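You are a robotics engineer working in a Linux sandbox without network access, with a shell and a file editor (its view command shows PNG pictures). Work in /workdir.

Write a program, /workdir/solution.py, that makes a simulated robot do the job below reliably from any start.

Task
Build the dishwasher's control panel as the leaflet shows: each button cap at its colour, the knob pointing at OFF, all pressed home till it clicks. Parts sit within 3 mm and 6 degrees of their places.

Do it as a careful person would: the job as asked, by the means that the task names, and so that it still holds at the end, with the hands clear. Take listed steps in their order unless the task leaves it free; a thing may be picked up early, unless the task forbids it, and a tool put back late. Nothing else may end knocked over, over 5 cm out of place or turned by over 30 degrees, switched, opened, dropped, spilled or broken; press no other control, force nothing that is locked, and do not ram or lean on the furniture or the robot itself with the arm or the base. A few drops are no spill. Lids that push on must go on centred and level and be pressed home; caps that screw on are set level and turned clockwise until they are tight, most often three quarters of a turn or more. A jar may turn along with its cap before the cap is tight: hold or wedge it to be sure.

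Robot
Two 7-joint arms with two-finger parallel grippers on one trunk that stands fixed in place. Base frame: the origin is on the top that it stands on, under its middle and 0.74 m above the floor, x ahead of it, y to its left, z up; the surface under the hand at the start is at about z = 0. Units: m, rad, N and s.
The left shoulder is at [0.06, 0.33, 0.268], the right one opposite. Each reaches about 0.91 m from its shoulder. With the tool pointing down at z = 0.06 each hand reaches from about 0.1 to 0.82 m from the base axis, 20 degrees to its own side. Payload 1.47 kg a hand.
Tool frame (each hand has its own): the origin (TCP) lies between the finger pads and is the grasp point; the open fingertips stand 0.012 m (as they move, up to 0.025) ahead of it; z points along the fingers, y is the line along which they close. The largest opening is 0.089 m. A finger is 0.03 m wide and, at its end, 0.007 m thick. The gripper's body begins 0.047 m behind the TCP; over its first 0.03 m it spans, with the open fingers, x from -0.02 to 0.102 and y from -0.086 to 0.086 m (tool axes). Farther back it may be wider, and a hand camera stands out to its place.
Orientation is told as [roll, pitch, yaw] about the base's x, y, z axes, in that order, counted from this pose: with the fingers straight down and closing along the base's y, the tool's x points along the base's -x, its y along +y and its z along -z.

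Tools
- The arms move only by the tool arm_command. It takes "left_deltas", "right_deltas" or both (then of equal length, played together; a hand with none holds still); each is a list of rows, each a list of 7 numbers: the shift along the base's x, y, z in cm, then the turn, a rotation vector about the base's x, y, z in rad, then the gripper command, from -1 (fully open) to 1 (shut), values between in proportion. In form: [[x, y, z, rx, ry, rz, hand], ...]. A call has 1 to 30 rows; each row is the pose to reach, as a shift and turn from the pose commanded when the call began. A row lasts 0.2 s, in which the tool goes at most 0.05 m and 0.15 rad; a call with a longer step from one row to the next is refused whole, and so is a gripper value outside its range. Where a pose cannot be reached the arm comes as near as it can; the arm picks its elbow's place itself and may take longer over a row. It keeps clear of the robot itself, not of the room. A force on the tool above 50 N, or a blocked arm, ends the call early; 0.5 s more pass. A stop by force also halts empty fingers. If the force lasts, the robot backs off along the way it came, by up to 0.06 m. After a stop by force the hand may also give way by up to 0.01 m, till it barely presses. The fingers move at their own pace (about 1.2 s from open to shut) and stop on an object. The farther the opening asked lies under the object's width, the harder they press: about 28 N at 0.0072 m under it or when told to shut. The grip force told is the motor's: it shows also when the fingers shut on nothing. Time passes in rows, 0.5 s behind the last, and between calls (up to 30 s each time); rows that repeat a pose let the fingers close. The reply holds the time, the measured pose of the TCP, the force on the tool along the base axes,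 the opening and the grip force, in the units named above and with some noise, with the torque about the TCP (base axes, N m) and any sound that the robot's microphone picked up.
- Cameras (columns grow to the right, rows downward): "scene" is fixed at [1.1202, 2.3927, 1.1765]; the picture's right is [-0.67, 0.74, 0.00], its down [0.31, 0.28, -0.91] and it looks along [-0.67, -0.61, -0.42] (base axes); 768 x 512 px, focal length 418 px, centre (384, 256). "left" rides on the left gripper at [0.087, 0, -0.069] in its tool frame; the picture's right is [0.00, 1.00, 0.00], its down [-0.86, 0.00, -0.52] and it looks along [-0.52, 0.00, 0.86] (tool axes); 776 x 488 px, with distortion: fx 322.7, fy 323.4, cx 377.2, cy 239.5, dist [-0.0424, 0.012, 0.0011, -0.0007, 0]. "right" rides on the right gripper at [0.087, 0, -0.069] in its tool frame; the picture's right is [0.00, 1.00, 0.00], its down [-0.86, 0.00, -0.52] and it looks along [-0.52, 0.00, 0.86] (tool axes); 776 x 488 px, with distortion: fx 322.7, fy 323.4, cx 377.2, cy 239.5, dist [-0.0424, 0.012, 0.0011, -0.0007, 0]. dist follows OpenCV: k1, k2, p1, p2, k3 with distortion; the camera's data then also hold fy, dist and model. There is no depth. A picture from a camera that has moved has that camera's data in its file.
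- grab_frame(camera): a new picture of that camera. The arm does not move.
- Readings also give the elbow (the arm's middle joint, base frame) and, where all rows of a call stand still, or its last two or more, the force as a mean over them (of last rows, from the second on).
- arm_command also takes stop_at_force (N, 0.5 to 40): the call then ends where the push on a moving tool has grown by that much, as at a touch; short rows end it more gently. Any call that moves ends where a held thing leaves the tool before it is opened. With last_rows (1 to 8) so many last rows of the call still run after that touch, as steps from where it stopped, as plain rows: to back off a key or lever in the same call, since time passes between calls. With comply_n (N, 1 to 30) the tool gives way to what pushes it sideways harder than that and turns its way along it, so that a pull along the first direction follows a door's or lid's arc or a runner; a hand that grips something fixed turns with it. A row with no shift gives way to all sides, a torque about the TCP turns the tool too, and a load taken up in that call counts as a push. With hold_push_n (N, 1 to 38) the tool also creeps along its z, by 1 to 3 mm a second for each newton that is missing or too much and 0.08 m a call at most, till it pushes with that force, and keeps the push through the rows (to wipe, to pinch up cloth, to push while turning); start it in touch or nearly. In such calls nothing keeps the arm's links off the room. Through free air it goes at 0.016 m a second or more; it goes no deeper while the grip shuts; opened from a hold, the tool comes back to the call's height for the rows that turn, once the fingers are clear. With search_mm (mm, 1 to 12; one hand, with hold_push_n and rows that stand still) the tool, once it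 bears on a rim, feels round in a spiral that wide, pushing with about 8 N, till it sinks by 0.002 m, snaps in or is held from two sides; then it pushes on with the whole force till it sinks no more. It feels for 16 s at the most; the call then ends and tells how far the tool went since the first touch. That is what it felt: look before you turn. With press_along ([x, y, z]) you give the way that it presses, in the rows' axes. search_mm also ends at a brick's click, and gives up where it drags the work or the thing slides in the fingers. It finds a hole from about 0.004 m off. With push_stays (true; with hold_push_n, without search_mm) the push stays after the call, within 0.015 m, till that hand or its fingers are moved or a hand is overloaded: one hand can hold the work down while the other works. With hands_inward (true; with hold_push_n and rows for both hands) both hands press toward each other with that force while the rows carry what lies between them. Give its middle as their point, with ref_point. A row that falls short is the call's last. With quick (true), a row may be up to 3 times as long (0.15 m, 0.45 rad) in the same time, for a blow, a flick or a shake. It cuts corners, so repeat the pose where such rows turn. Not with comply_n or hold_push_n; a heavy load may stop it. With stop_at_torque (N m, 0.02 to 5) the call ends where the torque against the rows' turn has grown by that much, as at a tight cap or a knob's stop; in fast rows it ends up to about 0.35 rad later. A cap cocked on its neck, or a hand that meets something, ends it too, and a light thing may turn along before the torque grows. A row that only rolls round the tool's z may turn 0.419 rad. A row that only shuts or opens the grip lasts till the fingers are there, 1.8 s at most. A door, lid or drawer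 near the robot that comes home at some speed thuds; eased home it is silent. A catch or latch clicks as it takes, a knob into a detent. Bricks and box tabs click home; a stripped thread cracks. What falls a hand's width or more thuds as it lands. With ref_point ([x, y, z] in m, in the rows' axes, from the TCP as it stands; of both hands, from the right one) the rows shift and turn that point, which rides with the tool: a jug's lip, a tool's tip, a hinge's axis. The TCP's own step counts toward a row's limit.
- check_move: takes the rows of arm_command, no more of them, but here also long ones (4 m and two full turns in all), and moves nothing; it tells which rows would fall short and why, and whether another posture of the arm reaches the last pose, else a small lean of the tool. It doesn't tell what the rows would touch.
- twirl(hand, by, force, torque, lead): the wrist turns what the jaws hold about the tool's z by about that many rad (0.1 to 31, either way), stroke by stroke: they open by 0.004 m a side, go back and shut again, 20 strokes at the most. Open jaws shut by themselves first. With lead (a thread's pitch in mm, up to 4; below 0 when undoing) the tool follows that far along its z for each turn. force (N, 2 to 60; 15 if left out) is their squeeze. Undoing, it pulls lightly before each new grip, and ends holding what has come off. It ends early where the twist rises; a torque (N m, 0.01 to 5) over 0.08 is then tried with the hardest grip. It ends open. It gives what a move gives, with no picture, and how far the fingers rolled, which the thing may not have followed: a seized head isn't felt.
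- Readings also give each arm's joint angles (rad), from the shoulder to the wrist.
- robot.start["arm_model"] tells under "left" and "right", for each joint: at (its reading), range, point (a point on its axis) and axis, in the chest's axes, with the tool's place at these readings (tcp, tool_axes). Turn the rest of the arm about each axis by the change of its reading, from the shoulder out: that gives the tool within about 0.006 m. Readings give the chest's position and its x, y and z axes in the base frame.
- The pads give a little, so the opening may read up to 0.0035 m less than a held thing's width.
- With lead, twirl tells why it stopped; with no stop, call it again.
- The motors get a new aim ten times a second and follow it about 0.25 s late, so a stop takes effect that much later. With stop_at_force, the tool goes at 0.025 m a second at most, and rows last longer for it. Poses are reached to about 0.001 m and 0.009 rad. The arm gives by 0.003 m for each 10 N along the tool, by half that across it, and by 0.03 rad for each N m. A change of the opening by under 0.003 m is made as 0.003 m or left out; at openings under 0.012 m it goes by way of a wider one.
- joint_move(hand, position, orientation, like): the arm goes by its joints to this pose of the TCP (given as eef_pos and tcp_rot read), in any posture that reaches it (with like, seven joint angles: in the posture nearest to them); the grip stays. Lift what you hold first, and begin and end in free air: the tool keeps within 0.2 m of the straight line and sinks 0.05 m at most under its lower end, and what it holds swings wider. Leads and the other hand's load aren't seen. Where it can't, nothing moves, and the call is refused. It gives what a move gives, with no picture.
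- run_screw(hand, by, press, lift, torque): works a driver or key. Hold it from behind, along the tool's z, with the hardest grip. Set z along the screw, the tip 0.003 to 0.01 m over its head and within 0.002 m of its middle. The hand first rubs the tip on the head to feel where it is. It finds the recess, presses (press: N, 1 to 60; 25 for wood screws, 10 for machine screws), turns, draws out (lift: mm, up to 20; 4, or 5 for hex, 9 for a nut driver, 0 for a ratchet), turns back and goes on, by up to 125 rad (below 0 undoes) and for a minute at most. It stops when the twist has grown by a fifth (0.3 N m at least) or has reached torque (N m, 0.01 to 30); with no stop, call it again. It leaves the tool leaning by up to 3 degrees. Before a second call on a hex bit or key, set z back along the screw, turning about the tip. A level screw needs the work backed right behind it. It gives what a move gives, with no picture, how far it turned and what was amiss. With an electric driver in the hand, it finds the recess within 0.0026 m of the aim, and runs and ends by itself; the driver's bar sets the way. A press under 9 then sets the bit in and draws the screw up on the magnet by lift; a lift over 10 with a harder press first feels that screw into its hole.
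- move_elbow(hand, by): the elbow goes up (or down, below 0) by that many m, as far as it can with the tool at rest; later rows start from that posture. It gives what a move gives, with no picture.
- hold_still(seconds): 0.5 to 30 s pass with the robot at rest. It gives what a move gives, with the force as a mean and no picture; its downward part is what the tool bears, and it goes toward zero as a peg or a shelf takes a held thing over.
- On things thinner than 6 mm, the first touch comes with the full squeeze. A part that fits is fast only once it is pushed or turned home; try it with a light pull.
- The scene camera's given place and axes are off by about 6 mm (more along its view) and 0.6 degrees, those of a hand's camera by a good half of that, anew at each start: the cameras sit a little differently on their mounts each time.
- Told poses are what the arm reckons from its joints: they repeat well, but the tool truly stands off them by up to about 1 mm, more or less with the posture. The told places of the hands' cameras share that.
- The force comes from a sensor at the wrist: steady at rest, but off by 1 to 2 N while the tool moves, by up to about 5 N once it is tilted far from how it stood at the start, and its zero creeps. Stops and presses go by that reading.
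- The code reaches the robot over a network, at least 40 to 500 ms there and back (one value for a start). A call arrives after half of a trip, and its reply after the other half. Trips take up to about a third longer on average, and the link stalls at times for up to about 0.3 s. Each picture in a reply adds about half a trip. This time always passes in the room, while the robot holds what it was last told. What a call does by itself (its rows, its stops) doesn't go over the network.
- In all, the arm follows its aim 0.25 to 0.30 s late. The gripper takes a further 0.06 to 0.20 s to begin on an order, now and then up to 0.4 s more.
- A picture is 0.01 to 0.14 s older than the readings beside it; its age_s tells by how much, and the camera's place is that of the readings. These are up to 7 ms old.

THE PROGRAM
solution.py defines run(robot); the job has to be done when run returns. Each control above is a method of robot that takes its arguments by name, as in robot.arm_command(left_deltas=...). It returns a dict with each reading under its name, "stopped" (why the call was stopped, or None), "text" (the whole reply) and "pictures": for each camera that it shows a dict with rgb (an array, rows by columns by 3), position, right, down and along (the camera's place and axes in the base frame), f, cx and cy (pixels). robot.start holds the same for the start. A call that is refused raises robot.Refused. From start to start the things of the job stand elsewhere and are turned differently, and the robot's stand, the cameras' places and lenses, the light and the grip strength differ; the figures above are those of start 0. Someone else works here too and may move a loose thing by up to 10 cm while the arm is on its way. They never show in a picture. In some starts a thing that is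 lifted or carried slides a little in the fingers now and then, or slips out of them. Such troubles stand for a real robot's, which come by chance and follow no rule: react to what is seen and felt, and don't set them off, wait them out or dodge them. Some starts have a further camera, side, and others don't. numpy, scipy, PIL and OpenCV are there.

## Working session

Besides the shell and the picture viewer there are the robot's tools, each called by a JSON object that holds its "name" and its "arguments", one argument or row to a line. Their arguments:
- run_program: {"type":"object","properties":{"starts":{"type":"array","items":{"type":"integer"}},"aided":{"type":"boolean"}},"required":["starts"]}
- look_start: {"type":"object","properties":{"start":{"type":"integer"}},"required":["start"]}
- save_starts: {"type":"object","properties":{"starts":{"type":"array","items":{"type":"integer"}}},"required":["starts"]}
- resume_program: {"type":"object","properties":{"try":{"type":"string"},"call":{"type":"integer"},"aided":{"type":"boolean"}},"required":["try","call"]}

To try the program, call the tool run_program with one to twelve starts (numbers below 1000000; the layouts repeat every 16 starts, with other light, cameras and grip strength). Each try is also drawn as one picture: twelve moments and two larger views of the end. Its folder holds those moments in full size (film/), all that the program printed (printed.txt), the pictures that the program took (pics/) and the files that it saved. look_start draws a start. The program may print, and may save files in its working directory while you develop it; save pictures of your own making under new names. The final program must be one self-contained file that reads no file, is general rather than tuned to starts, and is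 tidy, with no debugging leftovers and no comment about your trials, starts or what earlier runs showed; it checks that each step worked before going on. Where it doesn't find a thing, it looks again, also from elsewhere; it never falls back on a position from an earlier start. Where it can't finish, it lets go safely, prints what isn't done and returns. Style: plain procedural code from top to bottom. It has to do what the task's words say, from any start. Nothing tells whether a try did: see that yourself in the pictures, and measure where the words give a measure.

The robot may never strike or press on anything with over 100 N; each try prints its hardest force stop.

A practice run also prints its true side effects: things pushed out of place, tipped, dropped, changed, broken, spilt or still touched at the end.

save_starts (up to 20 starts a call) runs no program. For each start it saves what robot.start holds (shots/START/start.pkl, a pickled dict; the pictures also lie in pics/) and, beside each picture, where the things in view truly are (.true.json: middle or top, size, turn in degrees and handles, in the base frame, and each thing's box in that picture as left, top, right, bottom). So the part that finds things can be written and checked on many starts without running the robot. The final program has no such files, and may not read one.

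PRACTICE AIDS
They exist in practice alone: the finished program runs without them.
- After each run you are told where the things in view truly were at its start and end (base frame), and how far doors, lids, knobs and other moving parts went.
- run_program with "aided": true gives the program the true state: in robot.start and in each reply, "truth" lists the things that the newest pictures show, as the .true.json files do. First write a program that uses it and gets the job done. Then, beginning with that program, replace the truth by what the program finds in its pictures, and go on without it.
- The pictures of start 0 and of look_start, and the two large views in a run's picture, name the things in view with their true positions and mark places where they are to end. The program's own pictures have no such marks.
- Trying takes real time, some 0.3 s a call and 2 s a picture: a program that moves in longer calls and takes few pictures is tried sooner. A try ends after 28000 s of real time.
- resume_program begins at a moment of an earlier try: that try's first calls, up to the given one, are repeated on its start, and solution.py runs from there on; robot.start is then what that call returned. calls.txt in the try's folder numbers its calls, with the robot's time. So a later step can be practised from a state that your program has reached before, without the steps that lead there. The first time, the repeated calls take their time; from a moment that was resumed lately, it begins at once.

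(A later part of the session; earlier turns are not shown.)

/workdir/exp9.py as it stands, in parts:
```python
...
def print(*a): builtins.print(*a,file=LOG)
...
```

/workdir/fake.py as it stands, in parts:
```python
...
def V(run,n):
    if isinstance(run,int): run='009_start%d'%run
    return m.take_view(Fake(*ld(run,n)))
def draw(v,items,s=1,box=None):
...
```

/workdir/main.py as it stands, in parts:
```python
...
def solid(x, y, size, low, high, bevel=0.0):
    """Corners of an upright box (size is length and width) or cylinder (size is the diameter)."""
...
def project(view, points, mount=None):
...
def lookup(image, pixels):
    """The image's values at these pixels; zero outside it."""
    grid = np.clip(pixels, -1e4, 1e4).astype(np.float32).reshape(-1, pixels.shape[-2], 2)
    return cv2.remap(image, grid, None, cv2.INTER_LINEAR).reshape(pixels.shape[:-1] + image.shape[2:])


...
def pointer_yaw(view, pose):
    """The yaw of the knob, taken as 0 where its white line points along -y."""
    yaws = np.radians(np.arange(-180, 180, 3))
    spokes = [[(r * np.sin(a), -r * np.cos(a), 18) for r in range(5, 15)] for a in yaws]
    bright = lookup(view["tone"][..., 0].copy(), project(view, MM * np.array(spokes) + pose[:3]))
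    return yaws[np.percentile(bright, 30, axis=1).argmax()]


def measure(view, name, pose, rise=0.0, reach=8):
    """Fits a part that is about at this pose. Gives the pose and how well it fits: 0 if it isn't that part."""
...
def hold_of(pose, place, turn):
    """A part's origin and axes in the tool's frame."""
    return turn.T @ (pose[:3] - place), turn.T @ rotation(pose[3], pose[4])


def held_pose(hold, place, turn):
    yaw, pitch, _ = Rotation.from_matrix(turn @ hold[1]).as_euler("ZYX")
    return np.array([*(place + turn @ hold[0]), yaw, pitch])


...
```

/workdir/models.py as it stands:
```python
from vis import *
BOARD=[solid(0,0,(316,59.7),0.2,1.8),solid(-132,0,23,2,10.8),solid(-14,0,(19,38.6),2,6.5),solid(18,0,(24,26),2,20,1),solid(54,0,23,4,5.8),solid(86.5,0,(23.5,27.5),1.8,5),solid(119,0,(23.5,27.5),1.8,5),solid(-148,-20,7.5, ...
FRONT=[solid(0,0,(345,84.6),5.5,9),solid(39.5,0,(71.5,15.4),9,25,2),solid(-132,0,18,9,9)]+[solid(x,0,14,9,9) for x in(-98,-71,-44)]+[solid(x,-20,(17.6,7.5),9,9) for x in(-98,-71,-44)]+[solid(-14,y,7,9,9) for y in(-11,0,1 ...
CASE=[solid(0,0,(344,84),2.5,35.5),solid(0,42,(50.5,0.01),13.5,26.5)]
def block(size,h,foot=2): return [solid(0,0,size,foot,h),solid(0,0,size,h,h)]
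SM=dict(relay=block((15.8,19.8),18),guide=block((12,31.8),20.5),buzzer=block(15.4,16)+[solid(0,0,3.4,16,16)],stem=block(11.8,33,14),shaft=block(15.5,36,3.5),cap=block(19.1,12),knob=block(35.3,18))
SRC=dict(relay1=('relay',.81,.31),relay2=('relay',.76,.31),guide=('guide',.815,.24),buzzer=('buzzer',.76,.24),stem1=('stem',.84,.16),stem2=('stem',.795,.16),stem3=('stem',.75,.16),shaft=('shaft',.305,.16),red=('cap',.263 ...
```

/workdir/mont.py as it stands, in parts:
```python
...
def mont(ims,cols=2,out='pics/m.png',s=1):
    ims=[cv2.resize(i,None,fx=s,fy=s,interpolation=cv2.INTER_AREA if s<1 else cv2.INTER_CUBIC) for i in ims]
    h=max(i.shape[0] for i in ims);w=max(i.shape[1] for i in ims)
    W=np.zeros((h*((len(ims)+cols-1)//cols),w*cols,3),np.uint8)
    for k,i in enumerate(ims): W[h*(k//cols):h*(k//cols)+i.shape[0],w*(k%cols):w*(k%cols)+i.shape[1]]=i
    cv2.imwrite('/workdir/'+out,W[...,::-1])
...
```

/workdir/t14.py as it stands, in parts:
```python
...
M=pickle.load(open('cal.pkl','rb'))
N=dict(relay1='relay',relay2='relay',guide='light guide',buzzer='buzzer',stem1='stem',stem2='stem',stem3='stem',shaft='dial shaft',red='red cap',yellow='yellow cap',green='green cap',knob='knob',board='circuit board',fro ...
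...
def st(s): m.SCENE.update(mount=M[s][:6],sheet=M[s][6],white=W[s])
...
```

```bash
cd /workdir; sed -n 400,900p main.py
```

```text
    for reach in (18, 12, 8, 5, 3, 2, 1.5):
        edges = [(view, k, match_edges(view, PARTS[name]["model"][:1 if reach > 5 else None], pose, reach))
                 for view in views for k, (name, pose) in enumerate(zip(LONG, unpack(x)))]

        def residual(x):
            poses = unpack(x)
            return np.concatenate([misfit(v, e, poses[k], x[:6]) for v, k, e in edges] + [x[:6] / 0.01])

        result = least_squares(residual, x, loss="cauchy", f_scale=reach / 3, x_scale=1e-3, max_nfev=10)
        x = result.x
        SCENE.update(mount=x[:6], sheet=x[6])
    return unpack(x), (np.abs(result.fun) < 1).sum() / max(sum(e[3] for _, _, e in edges), 1)


def label_side(views, pose):
    """Above 0 where the case's yellow label is on the +y wall of this pose, below 0 where it is on the other."""
    votes = 0
    for view in views:
        side = (rotation(pose[3]).T @ (camera(view)[0] - pose[:3]))[1]
        if abs(side) > 0.08:
            shares = [colour_share(view, "yellow", pose, x, 42 * np.sign(side), z, 0)
                      for x in range(-22, 23, 4) for z in (16, 20, 24)]
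            if None not in shares:
                votes += np.sign(side) * (np.mean(shares) - 0.15)
    return votes


def marked_caps(views, front):
    """The cap for each button, read from the marks on the front."""
    def share(colour, x):
        return sum(colour_share(view, colour, front, x, -20, 9, 2) or 0 for view in views)

    return [(max(("red", "yellow", "green"), key=lambda colour: share(colour, x)) + " cap", x) for x in BUTTONS]


def survey(robot):
    """Finds all parts and calibrates the camera. Gives the steps of the leaflet, or None."""
    overviews = [look_at(robot, x, y) for x, y in LOOKOUTS[:3]]
    SCENE["white"] = white_of(overviews[0])
    poses = []
    for name in LONG:
        found = [pose for view in overviews[:1] for pose in spot(view, name, rise=0.01)]
        poses.append(found[0] if found else search(robot, name, rise=0.01))
        if poses[-1] is None:
            print("Can't find the %s." % name)
            return None
    SCENE["sheet"] = np.median([pose[2] for pose in poses])
    middle = np.array([*poses[0][:2], 0.23])
    views = [look_from(robot, middle + offset, yaw, lean) for offset, yaw, lean in
             (((0.02, 0, 0.01), 0, 0.45), ((0, -0.145, 0), -1.4, 0), ((0.09, 0, 0), 0, 0), ((0, 0.145, 0), 1.4, 0))]
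    (case, board, front), share = calibrate(views + overviews[::2], poses)
    caps = marked_caps(views, front)
    if share < 0.3 or len({name for name, _ in caps}) < len(caps):
        print("The pictures of the case, the circuit board and the front don't agree.")
        return None
    case[3] = wrap(case[3] + np.pi * (label_side(views, case) < 0))
    WORK.update(pose=case, cover="case", views=views)
    SCENE.update(loose=[("circuit board", board), ("front", front)], bench=board)
    for name in [name for name in PARTS if name not in LONG]:
        for view in overviews:
            for pose in spot(view, name):
                if all(gap_to(pose[None, :2], *other)[0] > 0.003 for other in SCENE["loose"]):
                    SCENE["loose"].append((name, pose))
    return ([("circuit board", 0), ("relay", 119.4), ("relay", 86.5), ("light guide", -14), ("buzzer", 54.2)]
            + [("stem", x) for x in BUTTONS] + [("dial shaft", DIAL), ("front", 0)] + caps + [("knob", DIAL)])


# ---------------------------------------------------------------- keeping track of the case

def cover_height():
    return MM * PARTS[WORK["cover"]].get("seat", (0,))[0]


def work_model():
    raised = [corners + cover_height() * UP for corners in PARTS[WORK["cover"]]["model"]]
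    return CASE + raised[1:] if WORK["cover"] == "circuit board" else raised


def track_work(view):
    """Brings the case's pose up to date with a new picture; False if it doesn't show the case there."""
    slack = (0.003, 0.003, 0, 0.02, 0)
    pose, share = fit([view], work_model(), WORK["pose"], slack)
    if share < 0.25:
        return False
    if np.linalg.norm(pose[:2] - WORK["pose"][:2]) > 0.003:
        WORK.update(pose=pose, views=[])
    WORK["views"].append(view)
    WORK["pose"] = fit(WORK["views"], work_model(), pose, slack, 3)[0]
    return True


def locate_work(robot):
    """With an empty hand: measures the case from above both ends, and searches for it if it has gone."""
    for _ in range(2):
        ends = [placed([x, 0, 0.07], WORK["pose"]) for x in (-0.07, 0.08)]
        yaw = wrap(WORK["pose"][3], np.pi)
        if all([track_work(look_from(robot, end + rotation(yaw) @ (0.05, 0, 0.13), yaw, 0.1)) for end in ends]):
            return True
        found = search(robot, WORK["cover"], WORK["pose"], SCENE["sheet"] + cover_height())
        if found is None:
            return False
        yaw = WORK["pose"][3] + wrap(found[3] - WORK["pose"][3], np.pi)
        WORK.update(pose=np.array([*found[:2], SCENE["sheet"], yaw, 0]), views=[])
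    return False


def place_on_work(name, x, nudge=(0, 0)):
    """The pose of a part in its place."""
    foot = placed(MM * np.array([x + nudge[0], nudge[1], PARTS[name]["seat"][0]]), WORK["pose"])
    return np.array([*foot, WORK["pose"][3] if name in ONE_WAY_ROUND else wrap(WORK["pose"][3], np.pi), 0])


# ---------------------------------------------------------------- moving the arm

def note(reply):
    if "left_eef_pos" in reply:
        ARM["reply"] = reply
    if any(word in str(reply.get("heard", "")) for word in ("snap", "click")):
        ARM["clicked"] = True
    return reply


def tool_place(hand="left"):
    return np.array(ARM["reply"][hand + "_eef_pos"])


def tool_axes(hand="left"):
    return Rotation.from_euler("xyz", ARM["reply"][hand + "_tcp_rot"]).as_matrix() @ np.diag([-1.0, 1.0, -1.0])


def straight_rows(shift, turn_from, turn_to, opening, step):
    twist = Rotation.from_matrix(turn_to @ turn_from.T).as_rotvec()
    count = int(np.clip(np.ceil(max(np.linalg.norm(shift) / step, np.linalg.norm(twist) / 0.13)), 1, 30))
    grip = float(np.clip(1 - 2 * opening / FULL_OPENING, -1, 1))
    return [(np.r_[100 * shift, twist] * i / count).tolist() + [grip] for i in range(1, count + 1)]


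def move(robot, place, turn=None, step=0.04, **options):
    """Moves the left tool in a straight line; False if it was stopped."""
    turn = ARM["turn"] if turn is None else turn
    rows = straight_rows(place - ARM["place"], ARM["turn"], turn, ARM["opening"], step)
    stopped = note(robot.arm_command(left_deltas=rows, **options))["stopped"]
    ARM.update(place=np.array(place), turn=turn)
    if stopped:
        ARM["place"] = tool_place()
        if angle_between(tool_axes(), turn) > 0.02:
            ARM["turn"] = tool_axes()
    return not stopped


def settle(robot, place, turn=None, step=0.04):
    """Moves to a pose and corrects what the readings then show to be left over."""
    turn = ARM["turn"] if turn is None else turn
    move(robot, place, turn, step)
    for _ in range(4):
        error, twisted = place - tool_place(), angle_between(tool_axes(), turn) > 0.008
        if np.linalg.norm(error[:2]) < 0.00045 and abs(error[2]) < 0.0015 and not twisted:
            break
        ARM["place"] = place - error * (1 if np.linalg.norm(error) > 0.001 else 0.7)
        if twisted:
            ARM["turn"] = tool_axes()
        move(robot, place, turn)
    return np.linalg.norm(place - tool_place()) < 0.003


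def set_opening(robot, opening):
    if opening != ARM["opening"]:
        ARM["opening"] = opening
        move(robot, ARM["place"])


def tip_drop(turn):
    """How far the lowest corner of the fingertips lies below the TCP."""
    return FINGERTIP * abs(turn[2, 2]) + 0.015 * abs(turn[2, 0])


def at_carry_height(place, turn):
    return np.array([*place[:2], SCENE["sheet"] + CARRY_HEIGHT + tip_drop(turn)])


def rise_to_carry_height(robot):
    above = at_carry_height(ARM["place"], ARM["turn"])
    if ARM["place"][2] < above[2] - 0.003:
        move(robot, above, step=0.02)


def travel(robot, place, turn):
    """Goes over everything to the point above this place."""
    rise_to_carry_height(robot)
    return move(robot, at_carry_height(place, turn), turn)


def touch_down(robot, depth, force):
    """Goes straight down till the force is felt; False if it never was."""
    return not move(robot, ARM["place"] - depth * UP, step=0.002, stop_at_force=force)


def push_down(robot, force):
    """Pushes on something firm. The aim slants toward the shoulder, which the arm's give turns into a plumb push."""
    outward = np.r_[ARM["place"][:2] - SHOULDER, 0]
    reach = np.linalg.norm(outward)
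    way = -UP - np.interp(reach, [0.36, 0.59], [0.55, 0.42]) * outward / reach
    move(robot, ARM["place"] + 0.035 * way, step=0.0022, stop_at_force=force)


def get_ready(robot):
    """Parks the right hand high up and brings the left one over the sheet."""
    place = tool_place("right")
    for target, turn in (((*place[:2], max(place[2], 0.4)), tool_axes("right")),
                         ((0.53, -0.14, 0.47), tool_turn(np.pi - 0.35, 0))):
        rows = straight_rows(np.array(target) - tool_place("right"), tool_axes("right"), turn, FULL_OPENING, 0.04)
        note(robot.arm_command(right_deltas=rows))
    ARM.update(place=np.array([0.45, 0.25, 0.27]), turn=tool_turn(0, 0.3), opening=FULL_OPENING)
    note(robot.joint_move(hand="left", position=ARM["place"].tolist(), orientation=[0, 0.3, np.pi],
                          like=[0.2, -0.3, 0, 2.3, 0, 0.9, 0.2]))


# ---------------------------------------------------------------- picking up

def grip_yaw(name, pose):
    """The hand's yaw for a part: square to a box, or wherever the fingers have room round a cylinder."""
    part = PARTS[name]
    yaw = wrap(pose[3], np.pi)
    if name in ONE_WAY_ROUND:
        turn = wrap(WORK["pose"][3] - pose[3])
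        yaw = min((yaw - np.pi, yaw, yaw + np.pi), key=lambda y: max(abs(y), abs(wrap(y + turn))))
    if np.ndim(part["size"]):
        return yaw
    if name != "knob":
        outward = pose[:2] - SHOULDER
        yaw = np.clip(np.arctan2(outward[1], outward[0]), -0.6, 0.6) if abs(lean_for(pose)) > 0.05 else 0.0
    if gap_to(pose[None, :2], "case", WORK["pose"])[0] == 0:
        return yaw if name == "knob" else wrap(WORK["pose"][3], np.pi)
    half = part["grip"][1] / 2 + 8
    fingers = MM * np.array([(x, side * y) for x in (-15, 0, 15) for y in (half - 8, half + 10) for side in (-1, 1)])

    def cost(change):
        room = clearance(fingers @ rotation(yaw + change)[:2, :2].T + pose[:2])
        return abs(change) + 1000 * max(0.003 - room, 0)

    limit = 0.4 if name == "knob" else 1.6
    return yaw + min(np.linspace(-limit, limit, 17), key=cost)


def grip_pose(name, pose, yaw, lean):
    """The tool's place and axes for gripping a part."""
    along, _, tips = MM * np.array(PARTS[name]["grip"])
    turn = tool_turn(yaw, lean)
    ahead = 0.015 * np.sign(lean) * max(abs(lean) - 0.3, 0)
    place = placed([along, 0, tips], pose) + rotation(yaw) @ (ahead, 0, 0) - FINGERTIP * turn[:, 2]
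    return place + 0.015 * abs(np.sin(lean)) * UP, turn


def holding(name):
    return abs(ARM["reply"]["left_opening"] - MM * PARTS[name]["grip"][1]) < 0.0025


def hold_of(pose, place, turn):
    """A part's origin and axes in the tool's frame."""
    return turn.T @ (pose[:3] - place), turn.T @ rotation(pose[3], pose[4])


def held_pose(hold, place, turn):
    yaw, pitch, _ = Rotation.from_matrix(turn @ hold[1]).as_euler("ZYX")
    return np.array([*(place + turn @ hold[0]), yaw, pitch])


def tool_for(hold, pose):
    """The tool's place and axes that bring the held part to a pose."""
    turn = rotation(pose[3], pose[4]) @ hold[1].T
    return pose[:3] - turn @ hold[0], turn


def close_in(robot, name, pose):
    """Hovers over a part and measures it from there. Gives its pose and the grip's, or None if it isn't there."""
    for _ in range(3):
        yaw, lean = grip_yaw(name, pose), lean_for(placed([MM * PARTS[name]["grip"][0], 0, 0], pose))
        place, turn = grip_pose(name, pose, yaw, lean)
        rise_to_carry_height(robot)
        ARM["opening"] = MM * (PARTS[name]["grip"][1] + (16 if pose[2] < SCENE["sheet"] + 0.005 else 10))
        travel(robot, place, turn)
        move(robot, place + 0.035 * UP, step=0.025)
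        seen, share = measure(take_view(robot), name, pose)
        if share < 0.3:
            return None
        askew = abs(wrap(seen[3] - pose[3]))
        if np.linalg.norm(seen[:2] - pose[:2]) < 0.005 and askew < 0.15:
            if np.ndim(PARTS[name]["size"]):
                yaw += wrap(seen[3] - yaw, np.pi)
            elif name != "knob":
                seen[3] = yaw
            return (seen, *grip_pose(name, seen, yaw, lean))
        pose = seen
    return None


def grip(robot, name, pose, place, turn):
    """Grips a part from the hover and lifts it. Gives how it is held, or None."""
    settle(robot, place + 0.035 * UP, turn)
    move(robot, place, step=0.005, stop_at_force=5)
    if tool_place()[2] > place[2] + 0.004:
        return None
    wide = ARM["opening"]
    set_opening(robot, 0)
    if not holding(name):
        set_opening(robot, wide)
        return None
    yaw = np.arctan2(turn[1, 0], turn[0, 0])
    if np.ndim(PARTS[name]["size"]):
        pose = np.array([*pose[:3], pose[3] - wrap(pose[3] - yaw, np.pi), pose[4]])
    if name not in ONE_WAY_ROUND:
        pose[3] = yaw
    origin, axes = hold_of(pose, tool_place(), turn)
    move(robot, ARM["place"] + 0.02 * UP, step=0.005)
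    if holding(name):
        rise_to_carry_height(robot)
    return (origin * (1, 0, 1), axes) if holding(name) else None


def claim(name, near):
    """Takes the loose part of this kind that is nearest to a place off the list, and gives its pose."""
    index = [i for i, (kind, _) in enumerate(SCENE["loose"]) if kind == name]
    if not index:
        return None
    return SCENE["loose"].pop(min(index, key=lambda i: np.linalg.norm(SCENE["loose"][i][1][:2] - near[:2])))[1]


def pick_up(robot, name, pose):
    """Picks up the part last seen at this pose. Gives how it is held and where it lay, or None."""
    near = pose
    for _ in range(5):
        if pose is None:
            pose = search(robot, name, near)
            if pose is None:
                return None
            SCENE["loose"] = [(kind, at) for kind, at in SCENE["loose"] if gap_to(at[None, :2], name, pose)[0] > 0]
        near, aim = pose, close_in(robot, name, pose)
        hold = aim and grip(robot, name, *aim)
        if hold:
            return hold, aim[0]
        pose = None
        rise_to_carry_height(robot)
    return None


# ---------------------------------------------------------------- putting down

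def let_go(robot, name):
    set_opening(robot, MM * (PARTS[name]["grip"][1] + 8))
    move(robot, ARM["place"] + 0.04 * UP, step=0.01)


def set_down(robot, name, hold, home):
    """Stands the held part on the sheet: a long one where it lay, a small one where the board lay. Gives its pose."""
    pose = home
    if name not in LONG:
        spots = [placed([x, 0, 0], SCENE["bench"]) for x in (0.05, 0, 0.1, -0.05, -0.1)]
        foot = max(spots, key=lambda spot: min(clearance(spot[None, :2]), 0.04))
        pose = np.array([*foot, 0, 0])
    place, turn = tool_for(hold, pose)
    travel(robot, place, turn)
    move(robot, place + 0.015 * UP, step=0.015, stop_at_force=5)
    touch_down(robot, 0.025, 3)
    pose = held_pose(hold, tool_place(), ARM["turn"])
    let_go(robot, name)
    return np.array([*pose[:2], SCENE["sheet"], pose[3], 0])


def check_hold(view, name, hold):
    """Measures anew how the board, the front or the knob sits in the fingers."""
    pose = held_pose(hold, view["tcp"], view["tool"])
    if name == "knob":
        pose[3] = pointer_yaw(view, pose)
        seen, share = fit([view], PARTS[name]["model"] + [POINTER], pose, (0, 0.001, 0.002, 0.1, 0), 4)
        pose[3] = seen[3] if share > 0.2 else pose[3]
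    elif name in LONG:
        seen, share = fit([view], PARTS[name]["model"], pose, (0.002, 0, 0.002, 0, 0.03), 12)
        if share > 0.3 and (np.linalg.norm(seen[:3] - pose[:3]) > 0.0015 or abs(seen[4] - pose[4]) > 0.01):
            pose = seen
    return hold_of(pose, view["tcp"], view["tool"]) if name in ONE_WAY_ROUND else hold


def lower_into_place(robot, name, x, hold):
    """Carries the held part to its place and lowers it till it rests there; False if it doesn't."""
    leeway = MM * PARTS[name]["seat"][1]
    place, turn = tool_for(hold, place_on_work(name, x))
    if name in LONG:
        across = rotation(WORK["pose"][3])[:, 1]
        place = place + 0.12 * np.sign(across @ (ARM["place"] - place)) * across
    travel(robot, place, turn)
    view = take_view(robot)
    if not holding(name) or not track_work(view):
        return False
    hold = check_hold(view, name, hold)
    for attempt, nudge in enumerate(NUDGES):
        place, turn = tool_for(hold, place_on_work(name, x, nudge))
        if name in LONG and attempt == 0:
            travel(robot, place, turn)
        move(robot, place + HOVER * UP, turn, step=0.015)
        if holding(name):
            view = take_view(robot)
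            hold = check_hold(view, name, hold)
            if name not in LONG:
                track_work(view)
            place, turn = tool_for(hold, place_on_work(name, x, nudge))
        if not holding(name) or not settle(robot, place + HOVER * UP, turn):
            return False
        WORK["views"] = []
        touch_down(robot, HOVER + 0.005, 3)
        if tool_place()[2] - place[2] > leeway / 2:
            touch_down(robot, tool_place()[2] - place[2] + 0.006, 7)
        if not holding(name):
            return False
        if tool_place()[2] - place[2] < leeway:
            return True
        move(robot, np.array([*ARM["place"][:2], place[2] + HOVER]), step=0.008)
    return False


def press_home(robot, name, x):
    """Feels a part's top with the shut fingers and presses till it clicks; False if it doesn't sit right."""
    part, pose = PARTS[name], place_on_work(name, x)
    top = placed(MM * np.array([part["grip"][0], 0, part["top"]]), pose)
    place, turn = top + FINGERTIP * UP, tool_turn(wrap(pose[3], np.pi), 0)
    rise_to_carry_height(robot)
    ARM["opening"] = 0
    travel(robot, place, turn)
    settle(robot, place + 0.012 * UP, turn, step=0.015)
    WORK["views"] = []
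    done = touch_down(robot, 0.018, 3) and abs(tool_place()[2] - place[2]) < 0.0035
    if done and part["clicks"]:
        for force in (22, 40, 40):
            if not ARM["clicked"]:
                push_down(robot, force)
        done = ARM["clicked"] or tool_place()[2] - place[2] < 0.0005
    move(robot, ARM["place"] + 0.02 * UP, step=0.01)
    return done


def look_in_place(robot, name, x):
    """The pose of a part that stands at or near its place, or None."""
    pose = place_on_work(name, x)
    place, turn = grip_pose(name, pose, wrap(pose[3], np.pi), 0)
    rise_to_carry_height(robot)
    set_opening(robot, 0.06)
    travel(robot, place, turn)
    view = take_view(robot)
    if name not in LONG:
        track_work(view)
    pose, share = measure(view, name, place_on_work(name, x), reach=12)
    return pose if share > 0.25 else None


def points_at_off(pose):
    return pose is not None and abs(wrap(pose[3] - WORK["pose"][3])) < np.radians(3.5)


def fit_part(robot, name, x):
    """One step of the leaflet; False if it can't be done."""
    pose, home = claim(name, SHOULDER + (1, 0)), None
    for _ in range(6):
        if name == "front" and not locate_work(robot):
            return False
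        picked = pick_up(robot, name, pose)
        if not picked:
            return False
        hold, lay = picked
        home = lay if home is None or lay[2] < SCENE["sheet"] + 0.005 else home
        awkward = abs(lean_for(lay)) > MAX_LEAN and name not in LONG
        ARM["clicked"] = False
        if not awkward and lower_into_place(robot, name, x, hold):
            let_go(robot, name)
            if name == "knob":
                pose = look_in_place(robot, name, x)
                if not points_at_off(pose):
                    continue
            if press_home(robot, name, x):
                return True
            pose = look_in_place(robot, name, x)
        elif holding(name):
            pose = set_down(robot, name, hold, home)
            if not awkward and not locate_work(robot):
                return False
        else:
            pose = search(robot, name, ARM["place"])
    return False


def run(robot):
    SCENE.update(mount=np.zeros(6), sheet=0.005)
    note(robot.start)
    get_ready(robot)
    steps = survey(robot)
    if steps is None:
        print("Not done: nothing has been assembled.")
        return
    while steps and fit_part(robot, *steps[0]):
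        name, _ = steps.pop(0)
        if name in LONG:
            WORK["cover"] = name
    rise_to_carry_height(robot)
```

```bash
cd /workdir; sed -n 900,920p main.py; cat fake.py; cat t14.py; cat mont.py; ls runs; ls runs/009_start0 | head -30; cat exp9.py | head -70
```

```text
    rise_to_carry_height(robot)
    ARM["opening"] = FULL_OPENING
    move(robot, ARM["place"] + 0.1 * UP)
    if steps:
        print("Not done: " + ", ".join(name for name, _ in steps) + ".")
    else:
        print("The control panel is built.")
import main as m, pickle, numpy as np, cv2
from mont import ld, mont
np.set_printoptions(precision=2,suppress=True,linewidth=170)
class Fake:
    def __init__(s,p,r): s.r=dict(r,pictures={'left':p})
    def grab_frame(s,camera): return s.r
def V(run,n):
    if isinstance(run,int): run='009_start%d'%run
    return m.take_view(Fake(*ld(run,n)))
def draw(v,items,s=1,box=None):
    im=v['rgb'].copy(); x0,y0,x1,y1=box or (0,0,776,488)
    im=cv2.resize(im[y0:y1,x0:x1],None,fx=s,fy=s,interpolation=cv2.INTER_CUBIC)
    for model,pose in items:
        P,_=m.outline(v,model,np.array(pose))
        for u in m.project(v,m.placed(P,np.array(pose))):
            if abs(u).max()<2000: cv2.circle(im,tuple(((u-(x0,y0)+.5)*s-.5).round().astype(int).tolist()),0 if s<2 else 1,(255,0,0),-1)
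    return im
from fake import *
from models import SRC
M=pickle.load(open('cal.pkl','rb'))
N=dict(relay1='relay',relay2='relay',guide='light guide',buzzer='buzzer',stem1='stem',stem2='stem',stem3='stem',shaft='dial shaft',red='red cap',yellow='yellow cap',green='green cap',knob='knob',board='circuit board',front='front')
SRC.update(board=('board',.53,.305),front=('front',.53,.055))
m.SCENE["mount"]=np.zeros(6)
W={s:m.white_of(V(s,'s1')) for s in M}
def st(s): m.SCENE.update(mount=M[s][:6],sheet=M[s][6],white=W[s])
if __name__=='__main__':
  for p,n in N.items():
    o=[]
    for s in M:
        st(s); q,f=m.measure(V(s,p+'_0'),n,np.array([SRC[p][1]+.002,SRC[p][2]-.002,M[s][6],0.03*(p not in('board','front')),0])); o.append('%.2f(%.1f)'%(f,np.degrees(q[3])) if p in('knob','relay1','guide','board','front') else '%.2f'%f)
    print(p,*o)
  for p in('knob','board','front'):
    for s in M:
        if (s,p) in((8,'knob'),(7,'board'),(3,'front')): continue
        st(s); n=N[p]; q,f=m.measure(V(s,p+'_0'),n,np.array([*SRC[p][1:],M[s][6],0,0])); v1=V(s,p+'_1'); o,ax=m.hold_of(q,v1['tcp'],v1['tool']); h=(o*(1,0,1),ax); out=[]
        for k in '23':
            v=V(s,p+'_'+k); a=m.held_pose(h,v['tcp'],v['tool'])
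            if p=='knob': b=m.held_pose(m.check_hold(v,n,h),v['tcp'],v['tool']); f=0
            else: b,f=m.fit([v],m.PARTS[n]['model'],a,(.002,0,.002,0.01,.03),12)
            out.append('%s %.2f'%((b-a)*1e3,f))
        print(p,s,*out)
import pickle,cv2,numpy as np,sys
def mont(ims,cols=2,out='pics/m.png',s=1):
    ims=[cv2.resize(i,None,fx=s,fy=s,interpolation=cv2.INTER_AREA if s<1 else cv2.INTER_CUBIC) for i in ims]
    h=max(i.shape[0] for i in ims);w=max(i.shape[1] for i in ims)
    W=np.zeros((h*((len(ims)+cols-1)//cols),w*cols,3),np.uint8)
    for k,i in enumerate(ims): W[h*(k//cols):h*(k//cols)+i.shape[0],w*(k%cols):w*(k%cols)+i.shape[1]]=i
    cv2.imwrite('/workdir/'+out,W[...,::-1])
def ld(run,n): return pickle.load(open(f'/workdir/runs/{run}/{n}.pkl','rb'))
002_start7
003_start0
004_start1
005_start1
006_start1
007_start1
008_start1
009_start0
009_start3
009_start4
009_start5
009_start6
009_start7
009_start8
009_start9
all1.pkl
all2.pkl
board_0.pkl
board_1.pkl
board_2.pkl
board_3.pkl
board_4.pkl
board_a.pkl
buzzer_0.pkl
buzzer_1.pkl
buzzer_2.pkl
buzzer_3.pkl
buzzer_4.pkl
buzzer_a.pkl
calls.txt
film
film.png
front_0.pkl
front_1.pkl
front_2.pkl
front_3.pkl
front_4.pkl
front_a.pkl
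green_0.pkl
green_1.pkl
green_2.pkl
green_3.pkl
green_4.pkl
green_a.pkl
guide_0.pkl
import numpy as np, cv2, pickle
from scipy.spatial.transform import Rotation as Rot
R0=np.diag([-1.,1,-1])
def rpy(r,p,y): return Rot.from_euler('xyz',[r,p,y]).as_matrix()@R0
def torpy(R): return Rot.from_matrix(R@R0).as_euler('xyz').tolist()
S={}
import builtins
LOG=open('log.txt','w',buffering=1)
def print(*a): builtins.print(*a,file=LOG)
def call(robot,name,**k):
    r=getattr(robot,name)(**k)
    if 'left_eef_pos' in r: S['r']=r
    return r
def pose(h):
    r=S['r']; return np.array(r[h+'_eef_pos']), rpy(*r[h+'_tcp_rot'])
def move(robot,h,p,R,g,step=0.045,**k):
    while True:
        p0,Ra=pose(h)
        d=np.array(p)-p0; w=Rot.from_matrix(R@Ra.T).as_rotvec()
        n=max(1,int(np.ceil(max(np.linalg.norm(d)/step,np.linalg.norm(w)/0.14))))
        m=min(n,30)
        rows=[[*(d*100*i/n),*(w*i/n),g] for i in range(1,m+1)]
        r=call(robot,'arm_command',**{h+'_deltas':[[float(x) for x in q] for q in rows]},**k)
        if r['stopped']: print('STOP',r['stopped'])
        if m==n or r['stopped']: return r
def snap(robot,h,name):
    r=robot.grab_frame(camera=h); p=r['pictures'][h]
    pickle.dump((p,{k:v for k,v in S['r'].items() if k!='pictures'}),open(name+'.pkl','wb'))
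    return p
CAM=np.array([0.087,0,-0.069])
def tool(yaw,lean):
    return Rot.from_euler('z',yaw).as_matrix()@Rot.from_euler('y',-lean).as_matrix()@np.diag([1.,-1,-1])
def setup(robot):
    S['r']=robot.start
    p,R=pose('right')
    move(robot,'right',[p[0],p[1],0.40],R,-1)
    r=move(robot,'right',[0.53,-0.14,0.47],rpy(0,0,-0.35),-1)
    print('right',r['right_eef_pos'],r['right_elbow'])
    r=call(robot,'joint_move',hand='left',position=[0.45,0.25,0.27],orientation=torpy(tool(0,0.3)),like=[0.2,-0.3,0,2.3,0,0.9,0.2])
    print(r['text'][:200],r['left_joint angles'],r['clock'])
def rep(t=''):
    r=S['r']; print(t,r['clock'],r['left_eef_pos'],r['left_tcp_rot'],np.round(r['left_joint angles'],2).tolist(),r['left_ft_force'],r['left_opening'],r['left_grasp_force'],r['stopped'] or '')
C={}
def gv(o): return float(np.clip(1-2*o/0.089,-1,1))
def rows(robot,ps,g=None,**k):
    if g is not None: C['g']=g
    L=[[*((p-C['p'])*100).tolist(),*Rot.from_matrix(R@C['R'].T).as_rotvec().tolist(),C['g']] for p,R in ps]
    r=call(robot,'arm_command',left_deltas=L,**k)
    C['p'],C['R']=ps[-1]
    if r['stopped'] or 'hold_push_n' in k:
        C['p']=np.array([*C['p'][:2],pose('left')[0][2]])
    ex=[l for l in r['text'].split('\n') if not l.startswith(('left','right','clock','chest','head'))]
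    ex=[e for e in ex if 'as much as was asked' not in e]
    if ex: print('   >',[e[:200] for e in ex])
    return r
def go(robot,p,R=None,g=None,step=0.04,**k):
    p=np.array(p,float); R=C['R'] if R is None else R
    d=p-C['p']; w=Rot.from_matrix(R@C['R'].T).as_rotvec()
    n=max(1,int(np.ceil(max(np.linalg.norm(d)/step,np.linalg.norm(w)/0.13))))
    return rows(robot,[(C['p']+d*i/n,Rot.from_rotvec(w*i/n).as_matrix()@C['R']) for i in range(1,n+1)],g,**k)
def settle(robot,p,R):
    p=np.array(p)
    for i in range(4):
        e=p-pose('left')[0]
        if np.linalg.norm(e[:2])<0.00045 and abs(e[2])<0.001: break
        go(robot,C['p']+e*(1 if np.linalg.norm(e)>0.001 else 0.7),R)
    C['p']=p
def log(t):
    r=S['r']; print(' ',t,r['clock'],np.round(np.array(r['left_eef_pos'])*1000,1).tolist(),r['left_tcp_rot'],'F',r['left_ft_force'],'M',r['left_moment'],r['left_opening'],r['left_grasp_force'])
```

```bash
cd /workdir; cat > t15.py <<'E'
from t14 import *
ims=[]
for s in (0,3,4,5):
    st(s)
    for k in '013':
        v=V(s,'knob_'+k)
        if k=='0':
            q,f=m.fit([v],m.PARTS['knob']['model'],np.array([.28,.235,M[s][6],0,0]),(.005,.005,0,0,0)); q0=q
            print(s,q*1e3,f)
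            v1=V(s,'knob_1'); o,ax=m.hold_of(q,v1['tcp'],v1['tool']); h=(o*(1,0,1),ax)
        else: q=m.held_pose(h,v['tcp'],v['tool'])
        # rectified top
        g=np.stack(np.meshgrid(np.arange(-22,22,.15),-np.arange(-22,22,.15)),-1)
        P=np.concatenate([g*1e-3+q[:2],np.full(g.shape[:2]+(1,),q[2]+.018)],-1)
        im=m.lookup(v['rgb'],m.project(v,P)).copy()
        c=int(22/.15); cv2.circle(im,(c,c),int(17.6/.15),(255,0,0),1); cv2.line(im,(c,c),(c,2*c),(0,255,0),1)
        ims.append(im)
mont(ims,6)
E
python3 t15.py
```

```text
0 [281.19 235.12   8.25   0.     0.  ] 0.6190476190476191
3 [281.22 235.17   8.99   0.     0.  ] 0.7142857142857143
4 [281.33 235.54   8.8    0.     0.  ] 0.6904761904761905
5 [281.34 235.24   8.67   0.     0.  ] 0.5158730158730159
```

View /workdir/pics/m.png

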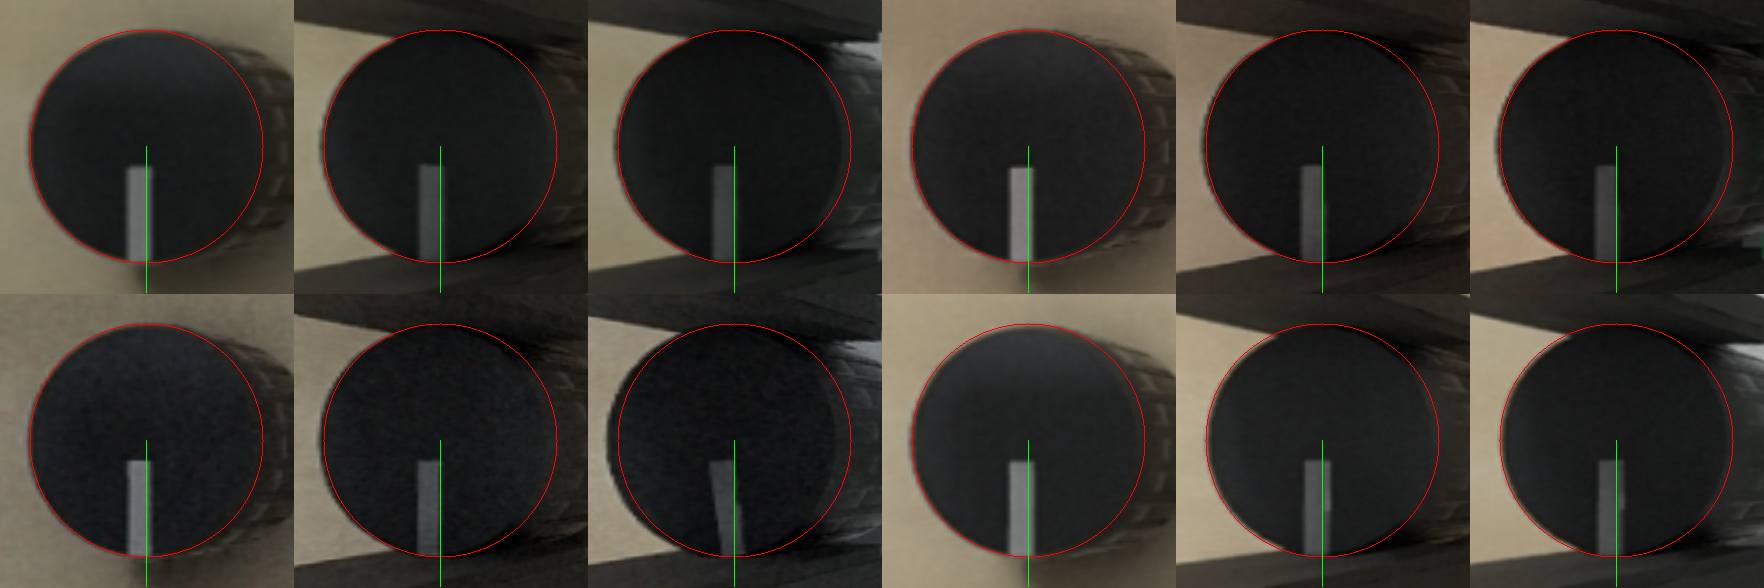

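```bash
cd /workdir; cat > t16.py <<'E'
from t14 import *
for p,n in N.items():
    o=[]
    for s in M:
        st(s); q0=np.array([SRC[p][1],SRC[p][2],M[s][6],0,0]); q,f=m.measure(V(s,p+'_0'),n,q0+(.002,-.002,0,0,0)); 
        if f>.3:o.append((q-q0)[:2]*1e3)
    print(p,np.mean(o,0),np.std(o,0))
print([round(M[s][6]*1e3,1) for s in M])
def py(v,q,h):
    P=m.solid(0,-10.3,(3.7,14.5),h,h)
    r=m.pointer_yaw(v,q)
    a,f=m.fit([v],[P],(*q[:3],r,0),(.003,.003,0,.3,0),4)
    return '%.1f(%.1f,%.1f %.1f)'%(np.degrees(a[3]),*(a-q)[:2]*1e3,f)
for s in M:
    if s==8: continue
    st(s); v=V(s,'knob_0'); q,f=m.fit([v],m.PARTS['knob']['model'],np.array([.28,.235,M[s][6],0,0]),(.005,.005,0,0,0))
    v1=V(s,'knob_1'); o,ax=m.hold_of(q,v1['tcp'],v1['tool']); h=(o*(1,0,1),ax)
    out=[py(V(s,'s0'),q,18.5),py(v,q,18.5)]
    for k in '123':
        v=V(s,'knob_'+k); out.append(py(v,m.held_pose(h,v['tcp'],v['tool']),18.5))
    print(s,*out)
E
python3 t16.py
```

```text
relay1 [0.54 0.11] [0.35 0.52]
relay2 [0.55 0.05] [0.25 0.55]
guide [ 0.35 -0.02] [0.28 0.57]
buzzer [0.31 0.05] [0.25 0.56]
stem1 [1.62 0.11] [0.81 0.48]
stem2 [0.98 0.23] [0.35 0.48]
stem3 [1.3  0.23] [0.3  0.39]
shaft [1.84 0.09] [0.55 0.32]
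red [1.22 0.08] [0.46 0.17]
yellow [1.38 0.01] [0.63 0.17]
green [1.28 0.09] [0.37 0.17]
knob [1.55 0.14] [0.34 0.17]
board [0.31 0.05] [0.34 0.46]
front [-0.5   0.02] [0.49 0.32]
[np.float64(8.3), np.float64(9.0), np.float64(8.8), np.float64(8.7), np.float64(9.7), np.float64(9.1), np.float64(9.8), np.float64(7.9)]
0 -0.8(-1.1,0.2 0.6) -0.2(-0.8,0.2 0.9) -1.1(-0.8,0.4 0.5) -0.3(-0.8,0.4 0.5) -0.2(-1.0,0.3 0.7)
3 -0.3(-1.3,0.2 0.9) -0.2(-0.8,0.2 0.8) -0.2(-0.9,0.3 0.6) -0.1(-0.9,0.3 0.6) -1.4(-0.7,0.3 0.5)
4 -0.7(-1.1,0.7 0.8) -1.4(-0.4,0.2 0.6) -2.3(-1.1,0.1 0.3) -0.6(-1.3,0.1 0.6) 7.0(-1.9,0.1 0.7)
5 -0.4(-1.0,0.0 0.9) -0.3(-0.7,0.2 0.9) -0.3(-0.3,0.2 0.6) -0.3(-0.3,0.2 0.6) -0.9(-0.3,0.1 0.6)
6 -0.6(-2.1,0.7 0.9) -0.1(-0.9,0.2 0.9) -0.4(-1.2,0.1 0.6) -0.6(-1.1,0.2 0.6) -1.7(-1.0,0.2 0.6)
7 -2.6(-1.5,0.3 0.6) 0.2(-1.0,0.3 0.9) -0.4(-1.5,0.1 0.6) -0.3(-1.5,0.1 0.6) -0.5(-1.5,0.1 0.6)
9 1.0(-1.5,0.5 0.7) 0.7(-1.1,0.1 0.8) -0.5(-1.3,0.0 0.7) -0.6(-1.2,0.0 0.6) -0.7(-1.2,0.0 0.6)
```

```bash
cd /workdir; cat > t17.py <<'E'
from t14 import *
ims=[]
for s in (3,5):
  for p in ('stem2','shaft','yellow','knob','buzzer'):
    st(s); n=N[p]; v=V(s,p+'_0'); q0=np.array([SRC[p][1],SRC[p][2],M[s][6],0,0]); q,f=m.measure(v,n,q0)
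    u=m.project(v,q[:3]+(0,0,m.PARTS[n]['height']/2000)).astype(int); r=42 if p!='knob' else 63
    ims.append(draw(v,[(m.PARTS[n]['model'],q)],3*63//r if p=='knob' else 4,(u[0]-r,u[1]-r,u[0]+r,u[1]+r)))
mont(ims,5)
E
python3 t17.py
```

```text
(no output)
```

View /workdir/pics/m.png

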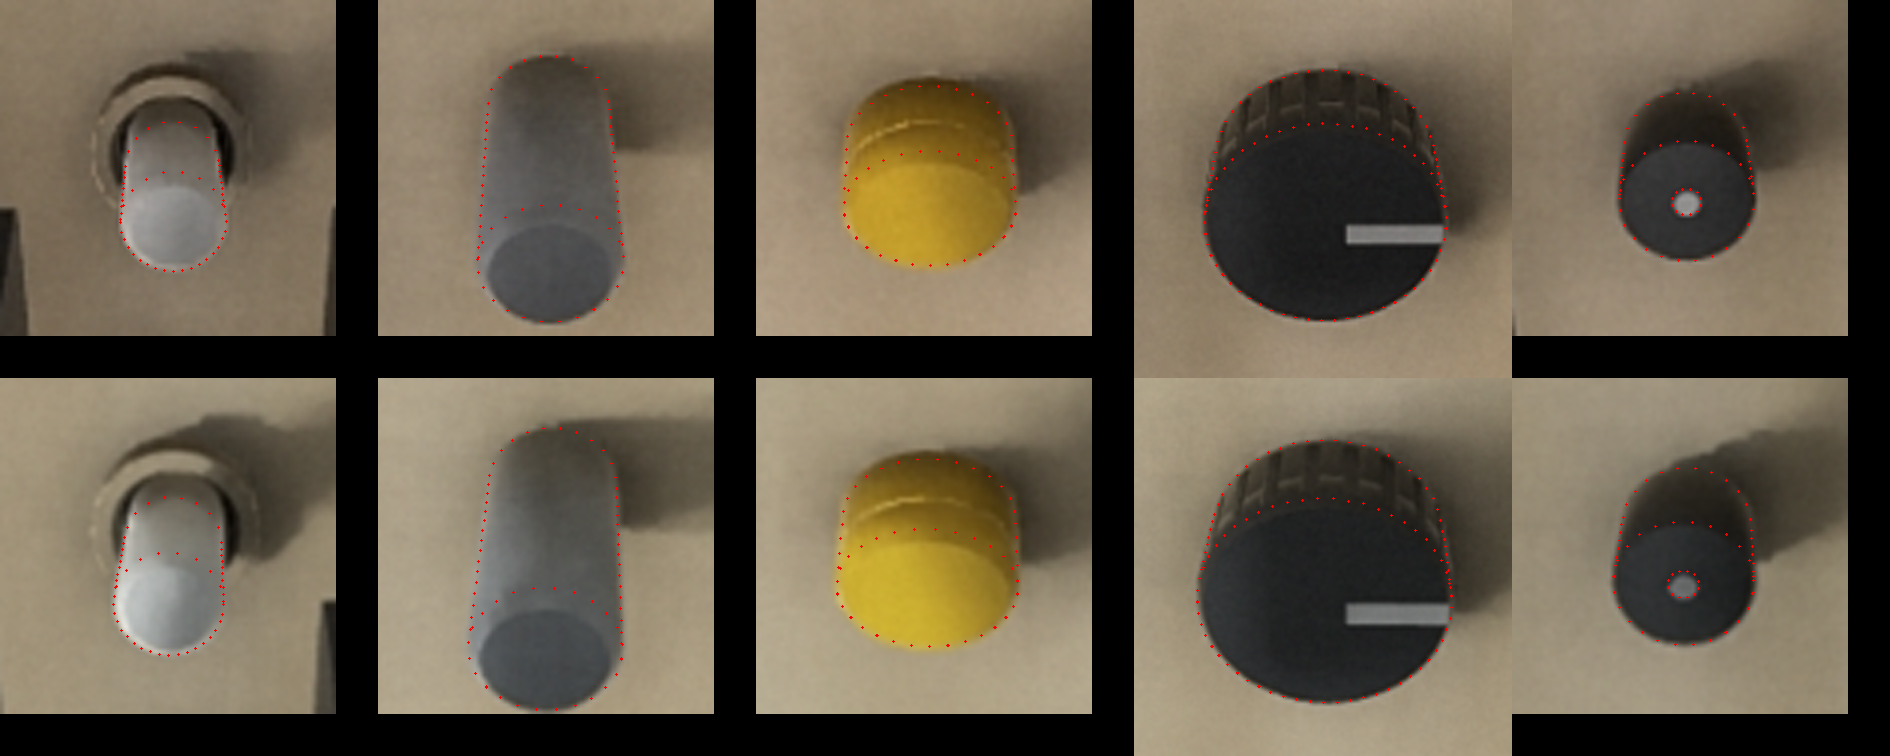

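```bash
cd /workdir; cat > t18.py <<'E'
from t14 import *
import itertools
def blk(d,h,foot,b): return [m.solid(0,0,d,foot,h,b), m.solid(0,0,d-2*b,h,h)]
for p,ds,h,feet in (('stem2',(11.8,12),33,(12,14,16)),('shaft',(15.5,15.8,16),36,(0,1,2,3.5)),('yellow',(19.1,19.4,19.7),12,(0,1,2)),('red',(19.1,19.4,19.7),12,(0,1,2)),('knob',(35.3,35.7),18,(0,1,2))):
    Vs={}
    for s in M:
        if (s,p)!=(8,'knob'): st(s); Vs[s]=V(s,p+'_0')
    R=[]
    for d,foot,b in itertools.product(ds,feet,(0.5,0.8,1.1,1.5)):
        o=[]
        for s,v in Vs.items():
            st(s); q0=np.array([SRC[p][1],SRC[p][2],M[s][6],0,0]); q,f=m.fit([v],blk(d,h,foot,b),q0+(.002,-.002,0,0,0),(.005,.005,0,0,0)); o.append([f,*(q-q0)[:2]*1e3])
        R.append((np.mean(o,0)[0],d,foot,b,np.mean(o,0)[1:],np.std(o,0)[1:]))
    print(p)
    for r in sorted(R,key=lambda r:-r[0])[:4]: print('  %.2f'%r[0],*r[1:])
E
python3 t18.py
```

```text
stem2
  0.61 12 14 1.5 [0.53 0.17] [0.27 0.5 ]
  0.60 12 14 0.5 [0.72 0.18] [0.34 0.5 ]
  0.59 12 14 0.8 [0.5  0.19] [0.33 0.51]
  0.59 12 12 1.5 [0.44 0.18] [0.25 0.51]
shaft
  0.65 15.8 2 1.5 [0.55 0.12] [0.57 0.32]
  0.64 15.5 1 1.1 [0.54 0.  ] [0.58 0.32]
  0.63 16 1 1.5 [0.37 0.1 ] [0.54 0.31]
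  0.63 15.5 0 1.1 [0.48 0.01] [0.6  0.31]
yellow
  0.73 19.1 0 0.8 [0.11 0.02] [0.57 0.17]
  0.66 19.1 2 0.8 [0.11 0.04] [0.62 0.15]
  0.65 19.1 1 0.8 [0.14 0.03] [0.63 0.16]
  0.65 19.4 0 1.1 [-0.01 -0.03] [0.56 0.12]
red
  0.69 19.1 0 0.8 [0.12 0.11] [0.51 0.18]
  0.66 19.1 0 0.5 [0.32 0.13] [0.58 0.15]
  0.63 19.1 1 0.5 [0.47 0.12] [0.54 0.19]
  0.59 19.1 1 0.8 [0.18 0.12] [0.56 0.17]
knob
  0.69 35.3 1 0.8 [0.82 0.2 ] [0.32 0.19]
  0.68 35.3 1 0.5 [1.  0.2] [0.35 0.18]
  0.65 35.7 2 0.8 [1.   0.14] [0.34 0.15]
  0.64 35.3 2 0.5 [1.12 0.22] [0.38 0.16]
```

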